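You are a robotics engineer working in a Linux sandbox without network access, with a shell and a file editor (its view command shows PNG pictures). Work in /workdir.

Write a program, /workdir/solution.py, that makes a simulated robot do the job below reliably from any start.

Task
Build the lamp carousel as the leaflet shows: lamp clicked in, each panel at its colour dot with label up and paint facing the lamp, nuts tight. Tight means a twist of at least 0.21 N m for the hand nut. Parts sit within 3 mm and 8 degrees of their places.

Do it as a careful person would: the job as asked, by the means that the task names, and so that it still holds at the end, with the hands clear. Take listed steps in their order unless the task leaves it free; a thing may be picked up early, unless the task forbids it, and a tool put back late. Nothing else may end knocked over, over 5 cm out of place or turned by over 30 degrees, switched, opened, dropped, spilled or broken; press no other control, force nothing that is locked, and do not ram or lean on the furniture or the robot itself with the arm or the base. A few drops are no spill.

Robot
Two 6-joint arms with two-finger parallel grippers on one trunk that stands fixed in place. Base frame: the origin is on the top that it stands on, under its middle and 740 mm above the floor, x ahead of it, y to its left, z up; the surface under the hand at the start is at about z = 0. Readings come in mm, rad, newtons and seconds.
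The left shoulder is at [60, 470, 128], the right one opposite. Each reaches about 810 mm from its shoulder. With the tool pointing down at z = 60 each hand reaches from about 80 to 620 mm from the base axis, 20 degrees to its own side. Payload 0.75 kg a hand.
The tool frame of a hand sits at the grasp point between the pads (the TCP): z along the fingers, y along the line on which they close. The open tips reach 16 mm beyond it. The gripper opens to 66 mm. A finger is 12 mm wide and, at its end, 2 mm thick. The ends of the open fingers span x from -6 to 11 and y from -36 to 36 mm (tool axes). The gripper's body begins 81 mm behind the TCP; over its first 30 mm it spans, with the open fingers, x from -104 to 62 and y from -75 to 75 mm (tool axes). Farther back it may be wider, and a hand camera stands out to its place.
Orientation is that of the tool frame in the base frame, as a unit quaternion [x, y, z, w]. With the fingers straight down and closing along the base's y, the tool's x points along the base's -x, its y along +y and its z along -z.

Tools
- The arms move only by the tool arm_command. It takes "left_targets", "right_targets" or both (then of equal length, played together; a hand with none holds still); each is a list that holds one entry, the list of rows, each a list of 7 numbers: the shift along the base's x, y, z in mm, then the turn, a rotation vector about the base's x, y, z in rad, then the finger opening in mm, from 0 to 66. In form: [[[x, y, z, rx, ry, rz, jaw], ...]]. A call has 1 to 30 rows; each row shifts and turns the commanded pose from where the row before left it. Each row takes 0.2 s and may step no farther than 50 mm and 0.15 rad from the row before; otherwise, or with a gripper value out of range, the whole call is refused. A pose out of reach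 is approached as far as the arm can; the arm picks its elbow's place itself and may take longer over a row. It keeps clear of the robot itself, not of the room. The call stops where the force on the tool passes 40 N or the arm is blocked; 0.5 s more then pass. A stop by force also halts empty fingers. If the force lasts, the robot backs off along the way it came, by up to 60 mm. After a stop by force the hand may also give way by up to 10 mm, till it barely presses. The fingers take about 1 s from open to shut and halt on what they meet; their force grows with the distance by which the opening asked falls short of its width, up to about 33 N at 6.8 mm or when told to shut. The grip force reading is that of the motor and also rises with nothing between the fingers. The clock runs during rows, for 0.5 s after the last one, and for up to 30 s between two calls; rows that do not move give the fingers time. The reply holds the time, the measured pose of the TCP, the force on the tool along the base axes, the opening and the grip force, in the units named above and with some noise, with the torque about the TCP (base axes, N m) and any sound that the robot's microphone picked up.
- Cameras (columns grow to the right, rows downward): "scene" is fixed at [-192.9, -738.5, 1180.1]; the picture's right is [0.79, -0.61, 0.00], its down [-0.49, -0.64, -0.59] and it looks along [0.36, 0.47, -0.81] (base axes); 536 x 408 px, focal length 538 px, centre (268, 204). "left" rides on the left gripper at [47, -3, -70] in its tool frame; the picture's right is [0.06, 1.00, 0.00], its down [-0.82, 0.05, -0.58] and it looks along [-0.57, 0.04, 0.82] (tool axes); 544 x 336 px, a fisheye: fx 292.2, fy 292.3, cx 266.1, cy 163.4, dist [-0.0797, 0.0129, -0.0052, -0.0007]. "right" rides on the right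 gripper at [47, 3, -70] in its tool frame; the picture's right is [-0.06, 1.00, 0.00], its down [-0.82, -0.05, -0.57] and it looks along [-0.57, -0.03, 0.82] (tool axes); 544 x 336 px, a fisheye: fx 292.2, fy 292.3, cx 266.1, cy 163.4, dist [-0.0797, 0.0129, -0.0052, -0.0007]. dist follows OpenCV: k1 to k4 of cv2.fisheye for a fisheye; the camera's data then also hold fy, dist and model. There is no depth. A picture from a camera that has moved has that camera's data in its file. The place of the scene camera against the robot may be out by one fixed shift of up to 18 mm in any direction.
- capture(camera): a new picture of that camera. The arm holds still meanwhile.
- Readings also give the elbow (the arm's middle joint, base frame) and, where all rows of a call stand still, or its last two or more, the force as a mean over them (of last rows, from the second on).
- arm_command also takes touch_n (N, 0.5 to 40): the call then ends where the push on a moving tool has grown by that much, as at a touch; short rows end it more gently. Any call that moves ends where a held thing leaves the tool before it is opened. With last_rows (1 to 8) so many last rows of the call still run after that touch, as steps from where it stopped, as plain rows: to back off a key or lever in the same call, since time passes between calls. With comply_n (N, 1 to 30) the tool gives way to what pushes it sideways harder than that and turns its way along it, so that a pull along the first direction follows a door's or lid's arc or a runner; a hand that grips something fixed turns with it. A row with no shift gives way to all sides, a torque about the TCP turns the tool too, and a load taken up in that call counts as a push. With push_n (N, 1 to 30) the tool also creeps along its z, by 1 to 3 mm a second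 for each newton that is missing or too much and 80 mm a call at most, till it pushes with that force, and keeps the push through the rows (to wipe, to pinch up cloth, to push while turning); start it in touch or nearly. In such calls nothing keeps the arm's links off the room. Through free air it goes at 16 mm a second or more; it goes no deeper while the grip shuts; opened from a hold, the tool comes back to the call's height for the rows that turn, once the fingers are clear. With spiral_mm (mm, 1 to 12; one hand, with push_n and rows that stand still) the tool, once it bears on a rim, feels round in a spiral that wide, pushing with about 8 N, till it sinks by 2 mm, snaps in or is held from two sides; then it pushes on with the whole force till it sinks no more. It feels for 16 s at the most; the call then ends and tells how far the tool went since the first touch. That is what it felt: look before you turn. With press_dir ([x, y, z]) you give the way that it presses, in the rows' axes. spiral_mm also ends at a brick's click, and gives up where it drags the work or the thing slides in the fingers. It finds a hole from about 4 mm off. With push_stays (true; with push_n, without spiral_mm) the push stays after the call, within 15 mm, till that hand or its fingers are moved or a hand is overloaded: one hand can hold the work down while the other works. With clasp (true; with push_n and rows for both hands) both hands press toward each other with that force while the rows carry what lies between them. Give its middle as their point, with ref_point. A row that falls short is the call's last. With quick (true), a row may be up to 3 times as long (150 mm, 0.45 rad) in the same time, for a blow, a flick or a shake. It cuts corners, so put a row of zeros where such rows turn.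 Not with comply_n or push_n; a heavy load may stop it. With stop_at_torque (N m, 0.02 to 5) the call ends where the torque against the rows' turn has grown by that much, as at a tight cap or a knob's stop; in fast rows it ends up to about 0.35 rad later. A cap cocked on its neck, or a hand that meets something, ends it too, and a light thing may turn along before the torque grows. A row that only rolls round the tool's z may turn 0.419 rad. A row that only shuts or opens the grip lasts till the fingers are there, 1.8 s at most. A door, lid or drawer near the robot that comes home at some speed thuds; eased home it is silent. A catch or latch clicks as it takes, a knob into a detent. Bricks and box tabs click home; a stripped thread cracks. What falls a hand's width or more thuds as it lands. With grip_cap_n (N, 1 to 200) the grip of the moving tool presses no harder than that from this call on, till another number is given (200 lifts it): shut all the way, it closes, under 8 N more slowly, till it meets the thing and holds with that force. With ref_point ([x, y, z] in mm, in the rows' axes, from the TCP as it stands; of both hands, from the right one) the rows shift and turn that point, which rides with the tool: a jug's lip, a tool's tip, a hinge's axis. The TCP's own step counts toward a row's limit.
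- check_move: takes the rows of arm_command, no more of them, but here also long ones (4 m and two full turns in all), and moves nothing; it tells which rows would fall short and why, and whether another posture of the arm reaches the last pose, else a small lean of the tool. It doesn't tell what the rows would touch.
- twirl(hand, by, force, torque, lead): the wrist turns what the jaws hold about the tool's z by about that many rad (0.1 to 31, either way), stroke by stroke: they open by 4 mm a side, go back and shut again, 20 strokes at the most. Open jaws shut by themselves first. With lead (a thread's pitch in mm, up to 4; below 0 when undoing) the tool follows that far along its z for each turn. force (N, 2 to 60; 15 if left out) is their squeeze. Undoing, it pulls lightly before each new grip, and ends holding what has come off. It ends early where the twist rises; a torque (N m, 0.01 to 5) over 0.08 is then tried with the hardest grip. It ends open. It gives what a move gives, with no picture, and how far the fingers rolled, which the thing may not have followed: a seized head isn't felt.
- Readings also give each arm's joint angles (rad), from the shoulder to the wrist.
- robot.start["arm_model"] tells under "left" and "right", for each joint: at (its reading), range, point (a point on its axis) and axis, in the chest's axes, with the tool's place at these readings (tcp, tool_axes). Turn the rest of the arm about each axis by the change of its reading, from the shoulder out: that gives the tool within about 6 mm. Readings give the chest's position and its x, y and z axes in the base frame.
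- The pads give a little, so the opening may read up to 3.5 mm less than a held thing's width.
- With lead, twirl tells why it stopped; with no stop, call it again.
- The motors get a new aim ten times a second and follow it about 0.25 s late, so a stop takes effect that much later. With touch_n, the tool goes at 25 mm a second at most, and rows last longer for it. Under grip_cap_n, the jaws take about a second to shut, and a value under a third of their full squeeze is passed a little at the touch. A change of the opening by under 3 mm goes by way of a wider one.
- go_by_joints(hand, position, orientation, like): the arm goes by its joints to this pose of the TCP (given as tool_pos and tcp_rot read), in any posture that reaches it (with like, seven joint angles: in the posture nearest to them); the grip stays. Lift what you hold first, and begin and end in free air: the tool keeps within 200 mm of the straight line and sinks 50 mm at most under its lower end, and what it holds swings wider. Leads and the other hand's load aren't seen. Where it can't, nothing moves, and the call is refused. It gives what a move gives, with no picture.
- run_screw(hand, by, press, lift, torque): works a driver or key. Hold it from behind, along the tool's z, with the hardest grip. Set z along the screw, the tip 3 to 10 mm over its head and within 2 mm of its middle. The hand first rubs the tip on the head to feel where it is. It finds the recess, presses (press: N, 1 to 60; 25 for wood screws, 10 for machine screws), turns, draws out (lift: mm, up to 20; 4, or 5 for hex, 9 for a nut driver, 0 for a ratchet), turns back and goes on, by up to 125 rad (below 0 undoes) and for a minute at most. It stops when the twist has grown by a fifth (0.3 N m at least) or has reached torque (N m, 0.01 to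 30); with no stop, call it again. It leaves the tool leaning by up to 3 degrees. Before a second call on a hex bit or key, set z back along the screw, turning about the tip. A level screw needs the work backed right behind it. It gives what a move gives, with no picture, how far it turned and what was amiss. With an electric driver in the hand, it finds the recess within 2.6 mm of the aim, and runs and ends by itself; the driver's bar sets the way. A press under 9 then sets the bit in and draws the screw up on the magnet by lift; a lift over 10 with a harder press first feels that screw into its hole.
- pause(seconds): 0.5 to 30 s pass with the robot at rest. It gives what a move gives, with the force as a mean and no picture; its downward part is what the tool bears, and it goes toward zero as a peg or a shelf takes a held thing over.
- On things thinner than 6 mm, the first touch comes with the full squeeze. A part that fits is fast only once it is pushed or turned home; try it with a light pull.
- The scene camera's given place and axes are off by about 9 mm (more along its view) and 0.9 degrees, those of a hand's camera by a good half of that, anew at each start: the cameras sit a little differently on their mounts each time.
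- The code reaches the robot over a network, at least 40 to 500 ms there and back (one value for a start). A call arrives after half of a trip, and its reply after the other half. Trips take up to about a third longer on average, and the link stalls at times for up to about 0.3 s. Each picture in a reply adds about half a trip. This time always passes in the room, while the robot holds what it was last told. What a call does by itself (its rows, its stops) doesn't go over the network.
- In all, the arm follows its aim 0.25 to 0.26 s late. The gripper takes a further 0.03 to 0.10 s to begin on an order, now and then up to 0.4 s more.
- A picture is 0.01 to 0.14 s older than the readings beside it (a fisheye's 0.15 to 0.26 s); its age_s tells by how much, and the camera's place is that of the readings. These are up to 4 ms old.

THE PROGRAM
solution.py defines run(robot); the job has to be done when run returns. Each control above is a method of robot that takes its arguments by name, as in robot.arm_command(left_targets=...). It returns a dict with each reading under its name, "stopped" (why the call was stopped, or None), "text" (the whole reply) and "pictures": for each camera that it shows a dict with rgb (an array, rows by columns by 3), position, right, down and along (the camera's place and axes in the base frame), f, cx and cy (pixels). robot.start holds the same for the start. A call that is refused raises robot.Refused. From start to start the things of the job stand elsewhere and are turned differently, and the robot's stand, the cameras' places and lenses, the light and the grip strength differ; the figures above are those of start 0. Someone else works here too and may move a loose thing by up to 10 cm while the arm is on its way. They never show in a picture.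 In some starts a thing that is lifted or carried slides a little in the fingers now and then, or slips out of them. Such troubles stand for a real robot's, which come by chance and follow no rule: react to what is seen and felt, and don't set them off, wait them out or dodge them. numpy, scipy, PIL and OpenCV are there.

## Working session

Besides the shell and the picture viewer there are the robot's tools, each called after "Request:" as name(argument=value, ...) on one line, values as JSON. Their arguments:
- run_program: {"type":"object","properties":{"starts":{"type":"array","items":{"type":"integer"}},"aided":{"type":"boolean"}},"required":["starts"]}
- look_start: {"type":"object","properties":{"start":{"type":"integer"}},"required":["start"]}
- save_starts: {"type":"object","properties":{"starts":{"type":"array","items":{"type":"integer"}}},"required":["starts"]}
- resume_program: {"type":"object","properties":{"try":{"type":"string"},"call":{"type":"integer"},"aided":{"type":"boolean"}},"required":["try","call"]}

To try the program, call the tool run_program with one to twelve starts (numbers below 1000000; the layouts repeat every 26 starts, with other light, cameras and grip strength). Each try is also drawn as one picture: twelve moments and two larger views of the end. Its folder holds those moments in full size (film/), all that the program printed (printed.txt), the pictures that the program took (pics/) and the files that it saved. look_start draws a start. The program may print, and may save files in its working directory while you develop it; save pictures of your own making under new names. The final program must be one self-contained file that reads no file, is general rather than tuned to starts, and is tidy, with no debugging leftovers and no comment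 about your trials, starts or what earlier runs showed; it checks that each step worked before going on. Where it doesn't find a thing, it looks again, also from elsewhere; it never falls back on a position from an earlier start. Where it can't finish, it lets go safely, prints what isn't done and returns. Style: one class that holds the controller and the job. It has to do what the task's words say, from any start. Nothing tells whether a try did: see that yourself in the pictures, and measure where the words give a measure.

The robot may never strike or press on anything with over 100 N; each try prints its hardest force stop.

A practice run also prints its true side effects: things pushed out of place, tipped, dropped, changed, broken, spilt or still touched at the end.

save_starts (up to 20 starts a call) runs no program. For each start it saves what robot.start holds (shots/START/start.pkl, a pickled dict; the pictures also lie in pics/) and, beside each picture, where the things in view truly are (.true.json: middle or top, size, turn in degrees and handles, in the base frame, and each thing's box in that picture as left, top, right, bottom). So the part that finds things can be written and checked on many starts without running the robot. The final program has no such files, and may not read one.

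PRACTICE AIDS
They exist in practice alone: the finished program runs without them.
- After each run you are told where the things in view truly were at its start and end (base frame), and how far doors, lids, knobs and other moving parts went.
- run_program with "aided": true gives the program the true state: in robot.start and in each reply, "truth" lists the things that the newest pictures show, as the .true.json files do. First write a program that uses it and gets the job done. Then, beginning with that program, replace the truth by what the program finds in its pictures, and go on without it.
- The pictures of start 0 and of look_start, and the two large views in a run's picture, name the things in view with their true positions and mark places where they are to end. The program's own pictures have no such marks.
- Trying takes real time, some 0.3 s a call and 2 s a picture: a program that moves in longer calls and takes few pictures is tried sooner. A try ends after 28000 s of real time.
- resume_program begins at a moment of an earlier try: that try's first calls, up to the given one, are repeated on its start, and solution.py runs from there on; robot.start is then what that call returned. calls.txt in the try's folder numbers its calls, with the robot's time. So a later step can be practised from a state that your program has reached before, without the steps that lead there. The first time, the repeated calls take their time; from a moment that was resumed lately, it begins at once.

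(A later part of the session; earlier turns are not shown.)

View /workdir/tmp/m.png

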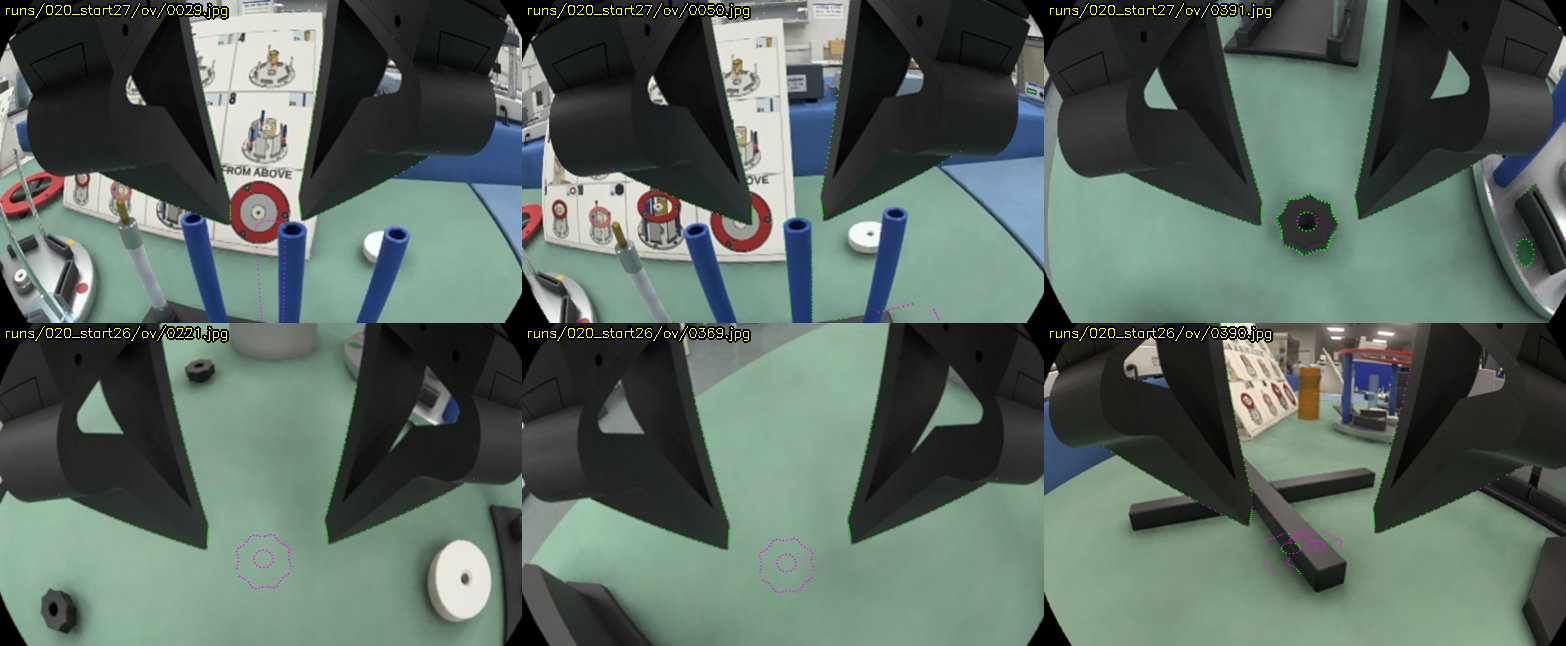

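```bash
cd /workdir; wc -l src/*.py; cat src/a_geom.py src/b_vision.py
```

```text
  243 src/a_geom.py
  209 src/b_vision.py
  200 src/c_parts.py
  394 src/d_core.py
  234 src/e_hands.py
  217 src/f_survey.py
  124 src/g_job.py
  123 src/x_dev.py
 1744 total
"""Builds the lamp carousel with both arms, guided by the two hand cameras.

Every thing, each hand and each camera has a pose in one tree, and one Kalman filter holds the errors of all of them
together with the errors of the arms. Pictures correct the filter by matching the edges of known shapes. Lengths are
in mm, angles in rad, and a pose is a 4 x 4 matrix.
"""
from functools import lru_cache
from itertools import product
from types import SimpleNamespace as Record

import cv2
import numpy as np
from scipy.optimize import linear_sum_assignment
from scipy.spatial.transform import Rotation

X, Y, Z = np.eye(3)
DEG = np.pi / 180


# ---------------------------------------------------------------- poses

def pose(rotation=np.eye(3), place=(0, 0, 0)):
    rotation, place = np.asarray(rotation), np.asarray(place)
    out = np.zeros(np.broadcast_shapes(rotation.shape[:-2], place.shape[:-1]) + (4, 4))
    out[..., :3, :3], out[..., :3, 3], out[..., 3, 3] = rotation, place, 1
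    return out


def shift(*place):
    return pose(place=np.stack(np.broadcast_arrays(*place), -1))


def spin(axis, angle):
    out = np.zeros(np.shape(angle) + (4, 4)) + np.eye(4)
    i, j = (axis + 1) % 3, (axis + 2) % 3
    out[..., i, i] = out[..., j, j] = np.cos(angle)
    out[..., j, i], out[..., i, j] = np.sin(angle), -np.sin(angle)
    return out


def inverse(frame):
    back = np.swapaxes(frame[..., :3, :3], -1, -2)
    return pose(back, -(back @ frame[..., :3, 3:])[..., 0])


def apply(frame, points):
    return np.asarray(points) @ np.swapaxes(frame[..., :3, :3], -1, -2) + (
        frame[..., None, :3, 3] if np.ndim(points) > 1 else frame[..., :3, 3])


def from_twist(twist):
    return pose(Rotation.from_rotvec(twist[3:]).as_matrix(), twist[:3])


def to_twist(frame):
    return np.r_[frame[:3, 3], Rotation.from_matrix(frame[:3, :3]).as_rotvec()]


def adjoint(frame):
    """Carries a twist from the axes of a frame to those of its parent."""
    turn = frame[:3, :3]
    return np.block([[turn, np.cross(frame[:3, 3], turn.T).T], [np.zeros((3, 3)), turn]])


def spread(*sigmas):
    return np.diag(np.square(sigmas))


def length(vectors):
    return np.sqrt(np.einsum("...i,...i", vectors, vectors))


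def unit(vectors):
    return vectors / np.maximum(length(vectors), 1e-9)[..., None]


def heading(vector):
    return np.arctan2(vector[..., 1], vector[..., 0])


def wrapped(angle, period=2 * np.pi):
    return (angle + period / 2) % period - period / 2


def tilt(frame):
    return np.arccos(np.clip(frame[2, 2], -1, 1))


def pointing(yaw, lean):
    """A tool that points down, leaning out towards yaw, with its camera on the side that it leans from."""
    return spin(2, yaw) @ spin(1, np.pi - lean)


# ---------------------------------------------------------------- the arms

SHOULDER = {"left": np.array([60, 470, 128.]), "right": np.array([60, -470, 128.])}
UPPER_ARM, FOREARM, WRIST_TO_TOOL = np.array([59.55, 0, 300]), np.array([0, 0, 300.]), 199.7
JOINT_AXES = (2, 1, 1, 2, 1, 2)
JOINT_LOW = np.array([-2.9, -1.75, 0.3, -2.95, 0.3, -2.95])
JOINT_HIGH = np.array([2.9, 1.17, 2.95, 2.95, 2.13, 2.95])
# The errors of an arm: its stand, joint zeros, two links, and a rest that changes with the posture.
STAND, ZEROS, LINK2, LINK3, DRIFT = slice(0, 6), slice(6, 12), slice(12, 15), slice(15, 18), slice(18, 24)
ARM_SIGMA = np.repeat([3.2, 0.004, 0.005, 0.031, 2.0, 1.0, 0.7, 0.003], 3)
MOUNT_SIGMA = (3, 3, 5.5, 0.006, 0.006, 0.006)
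MASSES = {3: 0.88, 4: 0.96, 7: 0.5}
SOFTNESS = np.array([0, 24, 24, 84, 54, 0]) * 1e-6
FRICTION = np.array([4.9, 4.0, 4.4, 0.9, 1.2, 4.8]) * 1e-3
LOAD_FRICTION = np.array([0, 11, 7.6, 32, 11, 0]) * 1e-6


def chain(side, joints, errors=np.zeros(24)):
    """The frames of an arm: its stand, its six joints and its tool."""
    angles = joints + errors[ZEROS]
    links = {2: UPPER_ARM + errors[LINK2], 3: FOREARM + errors[LINK3]}
    frames = [pose(place=SHOULDER[side]) @ from_twist(errors[STAND])]
    for k, axis in enumerate(JOINT_AXES):
        joint = spin(axis, angles[..., k])
        joint[..., :3, 3] = links.get(k, 0)
        frames.append(frames[-1] @ joint)
    return frames + [frames[-1] @ (shift(0, 0, WRIST_TO_TOOL) @ from_twist(errors[DRIFT]))]


def joint_twists(frames):
    return np.array([np.r_[np.cross(f[:3, 3], f[:3, a]), f[:3, a]] for f, a in zip(frames[1:], JOINT_AXES)]).T


def solve_joints(side, tool):
    """The joint angles for a tool pose, and how much farther the arm could stretch."""
    wrist = tool[..., :3, 3] - WRIST_TO_TOOL * tool[..., :3, 2] - SHOULDER[side]
    upper, fore, knee = length(UPPER_ARM), length(FOREARM), np.arctan2(UPPER_ARM[0], UPPER_ARM[2])
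    span, swing = length(wrist), heading(wrist)
    bend = np.arccos(np.clip((span ** 2 - upper ** 2 - fore ** 2) / (2 * upper * fore), -1, 1))
    lift = np.arctan2(length(wrist[..., :2]), wrist[..., 2]) - np.arctan2(fore * np.sin(bend), upper + fore * np.cos(bend))
    rest = spin(1, -lift - bend) @ spin(2, -swing) @ tool
    joints = (swing, lift - knee, bend + knee, heading(rest[..., :3, 2]), np.arccos(np.clip(rest[..., 2, 2], -1, 1)),
              np.arctan2(rest[..., 2, 1], -rest[..., 2, 0]))
    return np.stack(joints, -1), upper + fore - span


def trailing(side, joints):
    """How far the command has to lead each joint against the arm's weight, and by how much more against its friction."""
    frames, load = chain(side, joints), np.zeros(np.shape(joints))
    for k, axis in enumerate(JOINT_AXES):
        for link, mass in MASSES.items():
            lever = frames[link][..., :3, 3] - frames[k + 1][..., :3, 3]
            load[..., k] += (link > k + 1) * mass * (np.cross(lever, Z) * frames[k + 1][..., :3, axis]).sum(-1)
    return SOFTNESS * load, FRICTION + LOAD_FRICTION * abs(load)


# ---------------------------------------------------------------- solids

def box(x, y, z):
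    """A box between the given limits along each axis."""
    limits = np.array([x, y, z], float)
    return Record(frame=pose(place=limits.mean(1)), half=abs(np.diff(limits)[:, 0]) / 2, round=False)


def drum(radius, bottom, top):
    return Record(frame=shift(0, 0, (bottom + top) / 2), half=np.array([radius, radius, (top - bottom) / 2]), round=True)


def placed(frame, solids):
    return [Record(frame=frame @ solid.frame, half=solid.half, round=solid.round) for solid in solids]


def copies(frames, solid):
    return [placed(frame, [solid])[0] for frame in frames]


def distance_to(solid, points):
    near = abs((points - solid.frame[:3, 3]) @ solid.frame[:3, :3])
    if solid.round:
        near[:, 0], near[:, 1] = np.hypot(near[:, 0], near[:, 1]), -1e3
    near -= solid.half
    return length(np.maximum(near, 0)) + np.minimum(near.max(1), 0)


def clearance(centres, radii, solids, enough=30):
    """For each set of balls, the least gap to the solids and to the table."""
    points = centres.reshape(-1, 3)
    reach = np.broadcast_to(radii, centres.shape[:-1]).ravel()
    gaps = np.minimum(points[:, 2] - reach, enough)
    low, high = (points - (reach + enough)[:, None]).T.copy(), (points + (reach + enough)[:, None]).T.copy()
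    for solid in solids:
        middle, size = solid.frame[:3, 3], abs(solid.frame[:3, :3]) @ solid.half
        near = np.flatnonzero(low[2] < middle[2] + size[2])
        for k in (1, 0):
            near = near[(low[k, near] < middle[k] + size[k]) & (high[k, near] > middle[k] - size[k])]
        gaps[near] = np.minimum(gaps[near], distance_to(solid, points[near]) - reach[near])
    return gaps.reshape(centres.shape[:-1]).min(-1)


def hidden(eye, points, solids, grow=0.0):
    """Which of the points lie behind a solid, seen from the eye."""
    out = np.zeros(len(points), bool)
    end = 1 - (0.8 + 2 * max(grow, 0)) / length(points - eye)
    for solid in solids:
        start, rays = (eye - solid.frame[:3, 3]) @ solid.frame[:3, :3], (points - eye) @ solid.frame[:3, :3] + 1e-9
        half = solid.half + grow
        enter, leave = np.sort([(-half - start) / rays, (half - start) / rays], 0)
        enter, leave = enter.max(1), leave.min(1)
        if solid.round:
            a, b = (rays[:, :2] ** 2).sum(1), rays[:, :2] @ start[:2]
            root = np.sqrt(np.maximum(b * b - a * (start[:2] @ start[:2] - half[0] ** 2), 0))
            enter, leave = np.maximum(enter, (-b - root) / a), np.minimum(leave, (-b + root) / a)
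        out |= (enter < leave) & (leave > 0) & (enter < end)
    return out


def balls(solids, largest=18):
    """Rows of x, y, z and radius that fill the solids."""
    out = []
    for solid in solids:
        radius = min(solid.half.min(), solid.half[0] if solid.round and solid.half[0] < solid.half[2] else largest)
        room = solid.half - radius
        steps = [np.linspace(-r, r, 1 + int(np.ceil(2 * r / max(radius, 9)))) for r in room]
        points = np.array(list(product(*steps)))
        if solid.round:
            points[:, :2] *= np.minimum(1, room[0] / np.maximum(length(points[:, :2]), 1e-9))[:, None]
        out.append(np.c_[apply(solid.frame, points), np.full(len(points), radius)])
    return np.vstack(out)


def hand_solids(opening):
    """The body of a gripper, in its tool frame."""
    wide = opening / 2 + 45
    return [box((-36, 34), (-wide, wide), (-84, -43)), box((-35, 35), (-80, 80), (-113, -79)),
            box((30, 66), (-22, 22), (-100, -60)), box((-117, -30), (-40, 40), (-157, -80)), drum(42, -245, -105)]


def finger_solids(opening):
    return [box((-2 - 0.37 * up, 8 + 0.25 * up), (side * opening / 2, side * (opening / 2 + 2 + 0.44 * up)), (16 - up, 31 - up))
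            for side in (-1, 1) for up in (15, 30, 45, 60)]


def finger_balls(opening):
    """Points on the outside of the two wedge-shaped fingers."""
    out = []
    for side, up in product((-1, 1), (0, 5, 10, 16, 23, 31, 40, 50)):
        xs = np.linspace(-2 - 0.37 * up, 8 + 0.25 * up, 3 + up // 14)
        ys = np.linspace(0.1 * up, 2 + 0.44 * up, 2 + up // 20)
        out += [(x, side * (opening / 2 + y), 16 - up, 0) for x, y in product(xs, ys)]
    return np.array(out)


# ---------------------------------------------------------------- pictures

# A cue is a mix of red, green and blue that is higher on a thing than beside it. An edge names two, and either may show.
CUES = {"light": lambda r, g, b: (r + g + b) / 3, "dark": lambda r, g, b: -(r + g + b) / 3, "warm": lambda r, g, b: 0.7 * (r - b),
        "blue": lambda r, g, b: b - (r + g) / 2, "red": lambda r, g, b: 0.7 * (r - g), "not mat": lambda r, g, b: r - 2 * g + b,
        "glassy": lambda r, g, b: -6 * np.hypot(r - g + 25, b - g - 22), "vivid": lambda *rgb: np.ptp(rgb, 0),
        "dull": lambda *rgb: -np.ptp(rgb, 0)}
EITHER = ("light", "dark")
# A tint is a colour against the mat's, in logarithms: lightness, red against green, blue against green.
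MAT, GREY = np.array([136., 168., 146.]), np.array([0.18, 0.11])
TINTS = {"mat": ((-0.5, 0.15), (-0.05, 0.06), (-0.04, 0.03)), "black": ((-3, -0.45), (0.08, 0.25), (0.02, 0.18)),
         "white": ((-0.05, 1), (0.14, 0.3), (0, 0.16)), "glassy": ((-0.35, -0.08), (-0.08, 0.06), (0.07, 0.16)),
         "amber": ((-0.9, -0.2), (0.15, 0.6), (-0.9, -0.22)), "blue": ((-1.1, -0.35), (-0.4, -0.1), (0.45, 0.8)),
         "red": ((-0.6, 0), (0.8, 1.5), (0, 0.25))}
HUES = {"yellow": -78, "blue": 117, "orange": -44, "green": -147, "purple": 60, "red": -4}


def edge_points(points, along, outward, cue):
    """Rows of a point, the way of its edge, the way off the thing, and two cues."""
    cues = [list(CUES).index(name) for name in ((cue, cue) if isinstance(cue, str) else cue)]
    return np.hstack([np.broadcast_to(part, (len(points), np.shape(part)[-1])) for part in (points, along, outward, cues)])


def line(start, end, outward, cue, count, trim=0.06):
    start, way = np.array(start, float), np.subtract(end, start)
    return edge_points(start + np.linspace(trim, 1 - trim, count)[:, None] * way, unit(way), np.array(outward), cue)


def rim(radius, height, cue, count, centre=(0, 0)):
    """A level circle with the thing inside it, or with a negative radius the edge of a hole."""
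    outward = spin(2, np.arange(count) * 2 * np.pi / count)[:, :3, 0]
    return edge_points(np.r_[centre, height] + radius * outward, np.cross(Z, outward), outward, cue)


def facing(edges, eye):
    """Which of the edges have their outward side turned to the eye."""
    return ((eye - edges[:, :3]) * edges[:, 6:9]).sum(1) > 0


def flanks(eye, radius, bottom, top, cue, count):
    """The two sides of an upright cylinder's outline."""
    if length(eye[:2]) < 1.05 * radius:
        return np.zeros((0, 11))
    turn = np.arccos(radius / length(eye[:2]))
    ways = [spin(2, heading(eye) + side * turn)[:3, 0] for side in (-1, 1)]
    return np.vstack([line(radius * way + bottom * Z, radius * way + top * Z, way, cue, count) for way in ways])


def end_arc(eye, radius, height, up, cue, count):
    """The part of a cylinder's top (up = 1) or bottom (up = -1) rim that belongs to its outline."""
    edges = rim(radius, height, cue, count)
    edges = edges[facing(edges, eye) != (up * (eye[2] - height) > 0)]
    edges[:, 6:9] += up * Z
    return edges


def drum_outline(eye, radius, bottom, top, cue, around, along):
    return np.vstack([flanks(eye, radius, bottom, top, cue, along), end_arc(eye, radius, top, 1, cue, around),
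                      end_arc(eye, radius, bottom, -1, cue, around)])


def box_outline(eye, solid, cue, spacing, creases=False):
    local, axes, out = apply(inverse(solid.frame), eye), np.eye(3), []
    for k, a, b in product(range(3), (-1, 1), (-1, 1)):
        i, j = (k + 1) % 3, (k + 2) % 3
        if 0 < int(a * local[i] > solid.half[i]) + (b * local[j] > solid.half[j]) < 2 + creases:
            outward, along = a * axes[i] + b * axes[j], axes[k] * solid.half[k]
            middle, count = outward * solid.half, int(2 * solid.half[k] / spacing) + 2
            out.append(line(middle - along, middle + along, outward, cue, count, 0.6 / count))
    return moved(solid.frame, np.vstack(out + [np.zeros((0, 11))]))


def moved(frame, edges):
    turn = frame[:3, :3].T
    return np.hstack([apply(frame, edges[:, :3]), edges[:, 3:6] @ turn, edges[:, 6:9] @ turn, edges[:, 9:]])


def project(lens, points):
    """Pixels of points that are given in a fisheye camera's frame."""
    aside = np.maximum(np.hypot(points[..., 0], points[..., 1]), 1e-9)
    angle = np.arctan2(aside, points[..., 2])
    scale = angle * np.polyval([*lens["dist"][::-1], 1], np.minimum(angle, 1.3) ** 2) / aside
    return points[..., :2] * scale[..., None] * (lens["f"], lens["fy"]) + (lens["cx"], lens["cy"])


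def mat_colour(rgb, otherwise):
    red, green, blue = rgb.transpose(2, 0, 1).astype(float)
    mat = rgb[(green > 1.12 * red) & (green < 1.45 * red) & (green > 1.02 * blue) & (green < 1.35 * blue) & (green > 80)]
    return np.median(mat, 0) if len(mat) > 4000 else otherwise


def tints_of(rgb):
    red, green, blue = (np.log((rgb[..., k] / float(MAT[k]) + 0.08) / 1.08) for k in range(3))
    return np.array([(red + green + blue) / 3, red - green, blue - green])


def likeness(tints, name):
    return np.exp(-sum(((tint - np.clip(tint, *limits)) / soft) ** 2 for tint, limits, soft in zip(tints, TINTS[name], (0.1, 0.04, 0.03))))


def develop(picture, mat):
    """A picture, balanced on the mat's colour, and the part of it that is of use."""
    rgb = cv2.GaussianBlur((picture["rgb"] * MAT / mat).astype(np.float32), (0, 0), 0.6)
    rows, columns = np.indices(rgb.shape[:2])
    free = np.hypot(columns - picture["cx"], rows - picture["cy"]) < 278
    free[:3] = free[-3:] = free[:, :3] = free[:, -3:] = False
    return Record(lens=picture, rgb=rgb, free=free)


def sample(image, pixels):
    return cv2.remap(image, pixels.astype(np.float32), None, cv2.INTER_LINEAR, borderMode=cv2.BORDER_REPLICATE)


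def gradient(plane, blur):
    soft = cv2.GaussianBlur(plane, (0, 0), blur) * (blur / 50)
    return np.dstack([cv2.Sobel(soft, -1, 1, 0), cv2.Sobel(soft, -1, 0, 1)]).view(np.complex64)[..., 0]


def in_view(shot, pixels):
    column, row = (np.clip(pixels[..., k] + 0.5, 0, size - 1).astype(int) for k, size in enumerate(shot.free.shape[::-1]))
    return shot.free[row, column]


def edge_geometry(shot, edges, frame):
    """The pixels of edge points, their outward normals there, and how the pixels move with a twist of the thing."""
    points = apply(frame, edges[:, :3])
    pixels = project(shot.lens, points)
    slope = np.stack([(project(shot.lens, points + 0.05 * axis) - pixels) / 0.05 for axis in frame[:3, :3].T], -1)
    along = unit((slope @ edges[:, 3:6, None])[..., 0])
    normals = along[:, ::-1] * (1, -1)
    normals *= np.where(((slope @ edges[:, 6:9, None])[..., 0] * normals).sum(1) < 0, -1, 1)[:, None]
    return pixels, normals, np.concatenate([slope, np.cross(edges[:, None, :3], slope)], 2)


def edge_offsets(shot, edges, pixels, normals, reach):
    """How far along its normal the best edge lies from each point, and how strong it is."""
    steps = np.arange(-reach - 1, reach + 1.1, 0.5)
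    spots = pixels[:, None] + steps[:, None] * normals[:, None]
    colours = sum(sample(shot.rgb, spots + aside * normals[:, None, ::-1] * (1, -1)) for aside in (-1, 0, 1)) / 3
    profiles, each = np.array([cue(*cv2.split(colours)) for cue in CUES.values()]), np.arange(len(edges))
    profiles = profiles[edges[:, 9:].T.astype(int), each]
    fall, steps = (profiles[..., :-2] - profiles[..., 2:]).max(0), steps[1:-1]
    peaks = (fall[:, 1:-1] >= fall[:, 2:]) & (fall[:, 1:-1] > fall[:, :-2])
    worth = peaks * np.sqrt(np.maximum(fall[:, 1:-1], 0)) * np.exp(-0.5 * (steps[1:-1] / reach) ** 2)
    best = worth.argmax(1) + 1
    before, peak, after = (fall[each, best + k] for k in (-1, 0, 1))
    offsets = steps[best] + np.clip(0.25 * (before - after) / np.minimum(before - 2 * peak + after, -1e-6), -0.5, 0.5)
    return offsets, np.clip((peak - 2.5) / 5, 0, 1) * (worth.max(1) > 0)


def rough_matches(shot, edges, frame, prior, rng):
    """A few likely twists of a thing, found by trying many that the prior allows."""
    edges = edges[np.unique(np.linspace(0, len(edges) - 1, 130).astype(int))]
    pixels, normals, slope = edge_geometry(shot, edges, frame)
    root = np.linalg.cholesky(prior)
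    slope = (slope @ root).reshape(-1, 6)
    metric = slope.T @ slope / len(edges)
    scatter = np.sqrt(np.trace(metric))
    if scatter < 1:
        return [np.zeros(6)]
    height, width = shot.free.shape
    used, cues = np.unique(edges[:, 9:].T.astype(int), return_inverse=True)
    planes = [list(CUES.values())[cue](*cv2.split(shot.rgb)) for cue in used]
    gradients = {blur: np.array([gradient(plane, blur) for plane in planes]) for blur in (2.2, 1.0)}
    inward = -(normals[:, 0] - 1j * normals[:, 1]).astype(np.complex64)
    tries = rng.normal(size=(int(np.clip(25 * scatter ** 2, 400, 5000)), 6)) * 1.3
    stages = ((2.2, 3.0), (2.2, 2.0), (2.2, 1.2), (1.0, 0.8), (1.0, 0.5), (1.0, 0))
    for blur, step in stages[0 if scatter > 4 else 2:]:
        column, row = (np.clip(pixels[:, k] + 0.5 + tries @ slope[k::2].T, 0, size - 1).astype(int) for k, size in enumerate((width, height)))
        answer = np.maximum(*[(gradients[blur][cue, row, column] * inward).real for cue in cues.reshape(2, -1)])
        score = 60 * (answer / (1 + abs(answer)) * shot.free[row, column]).mean(1) - 0.5 * (tries ** 2).sum(1)
        tries, kept = tries[np.argsort(-score)], []
        while len(tries) and len(kept) < (12 if step > 1 else 4):
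            kept.append(tries[0])
            apart = tries - tries[0]
            tries = tries[(apart @ metric * apart).sum(1) > max(step, 1.3) ** 2]
        if step:
            jitter = np.linalg.cholesky(np.linalg.inv(metric / step ** 2 + 3 * np.eye(6)))
            tries = np.vstack([kept, np.repeat(kept, 600 // len(kept), 0) + rng.normal(size=(600 // len(kept) * len(kept), 6)) @ jitter.T * 0.7])
    return [root @ twist for twist in kept[:3]]


def edge_news(slope, normals, weight, offsets):
    """What offsets of edge points tell about a twist. Blur and light shift whole outlines, which is allowed for."""
    angle = heading(normals)
    bias = np.c_[1.5 + 0 * angle, 0.25 * np.stack([wave(k * angle) for wave in (np.cos, np.sin) for k in (1, 2)], 1)]
    both = np.c_[(normals[:, None] @ slope)[:, 0], offsets, bias]
    sums = both.T @ (both * weight[:, None]) * min(1, 6 / np.sqrt(len(both))) / 0.35 ** 2
    taken = np.linalg.solve(sums[7:, 7:] + np.eye(5), sums[7:, :7])
    sums = sums[:7, :7] - sums[:7, 7:] @ taken
    return sums[:6, :6], sums[:6, 6], both[:, :7] - bias @ taken


def fine_match(shot, edges, frame, prior, twist, reaches):
    """The twist that lays the edges best on the picture, what the picture says about it, and the share that fits."""
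    belief = np.linalg.inv(prior)
    for reach in reaches:
        pixels, normals, slope = edge_geometry(shot, edges, frame @ from_twist(twist))
        offsets, strength = edge_offsets(shot, edges, pixels, normals, reach)
        strength, miss = strength * in_view(shot, pixels), offsets
        for _ in range(3):
            news, pull, rest = edge_news(slope, normals, strength / (1 + (miss / (0.4 * reach)) ** 2) ** 2, offsets)
            step = np.linalg.solve(news + belief, pull - belief @ twist)
            miss = rest @ np.r_[-step, 1]
        twist = twist + step
    fits, surprise = strength * np.exp(-(miss / 1.1) ** 4), twist @ belief @ twist
    return Record(twist=twist, news=news, fits=fits, share=fits.mean(), surprise=surprise, score=60 * fits.mean() - 0.5 * surprise)
```

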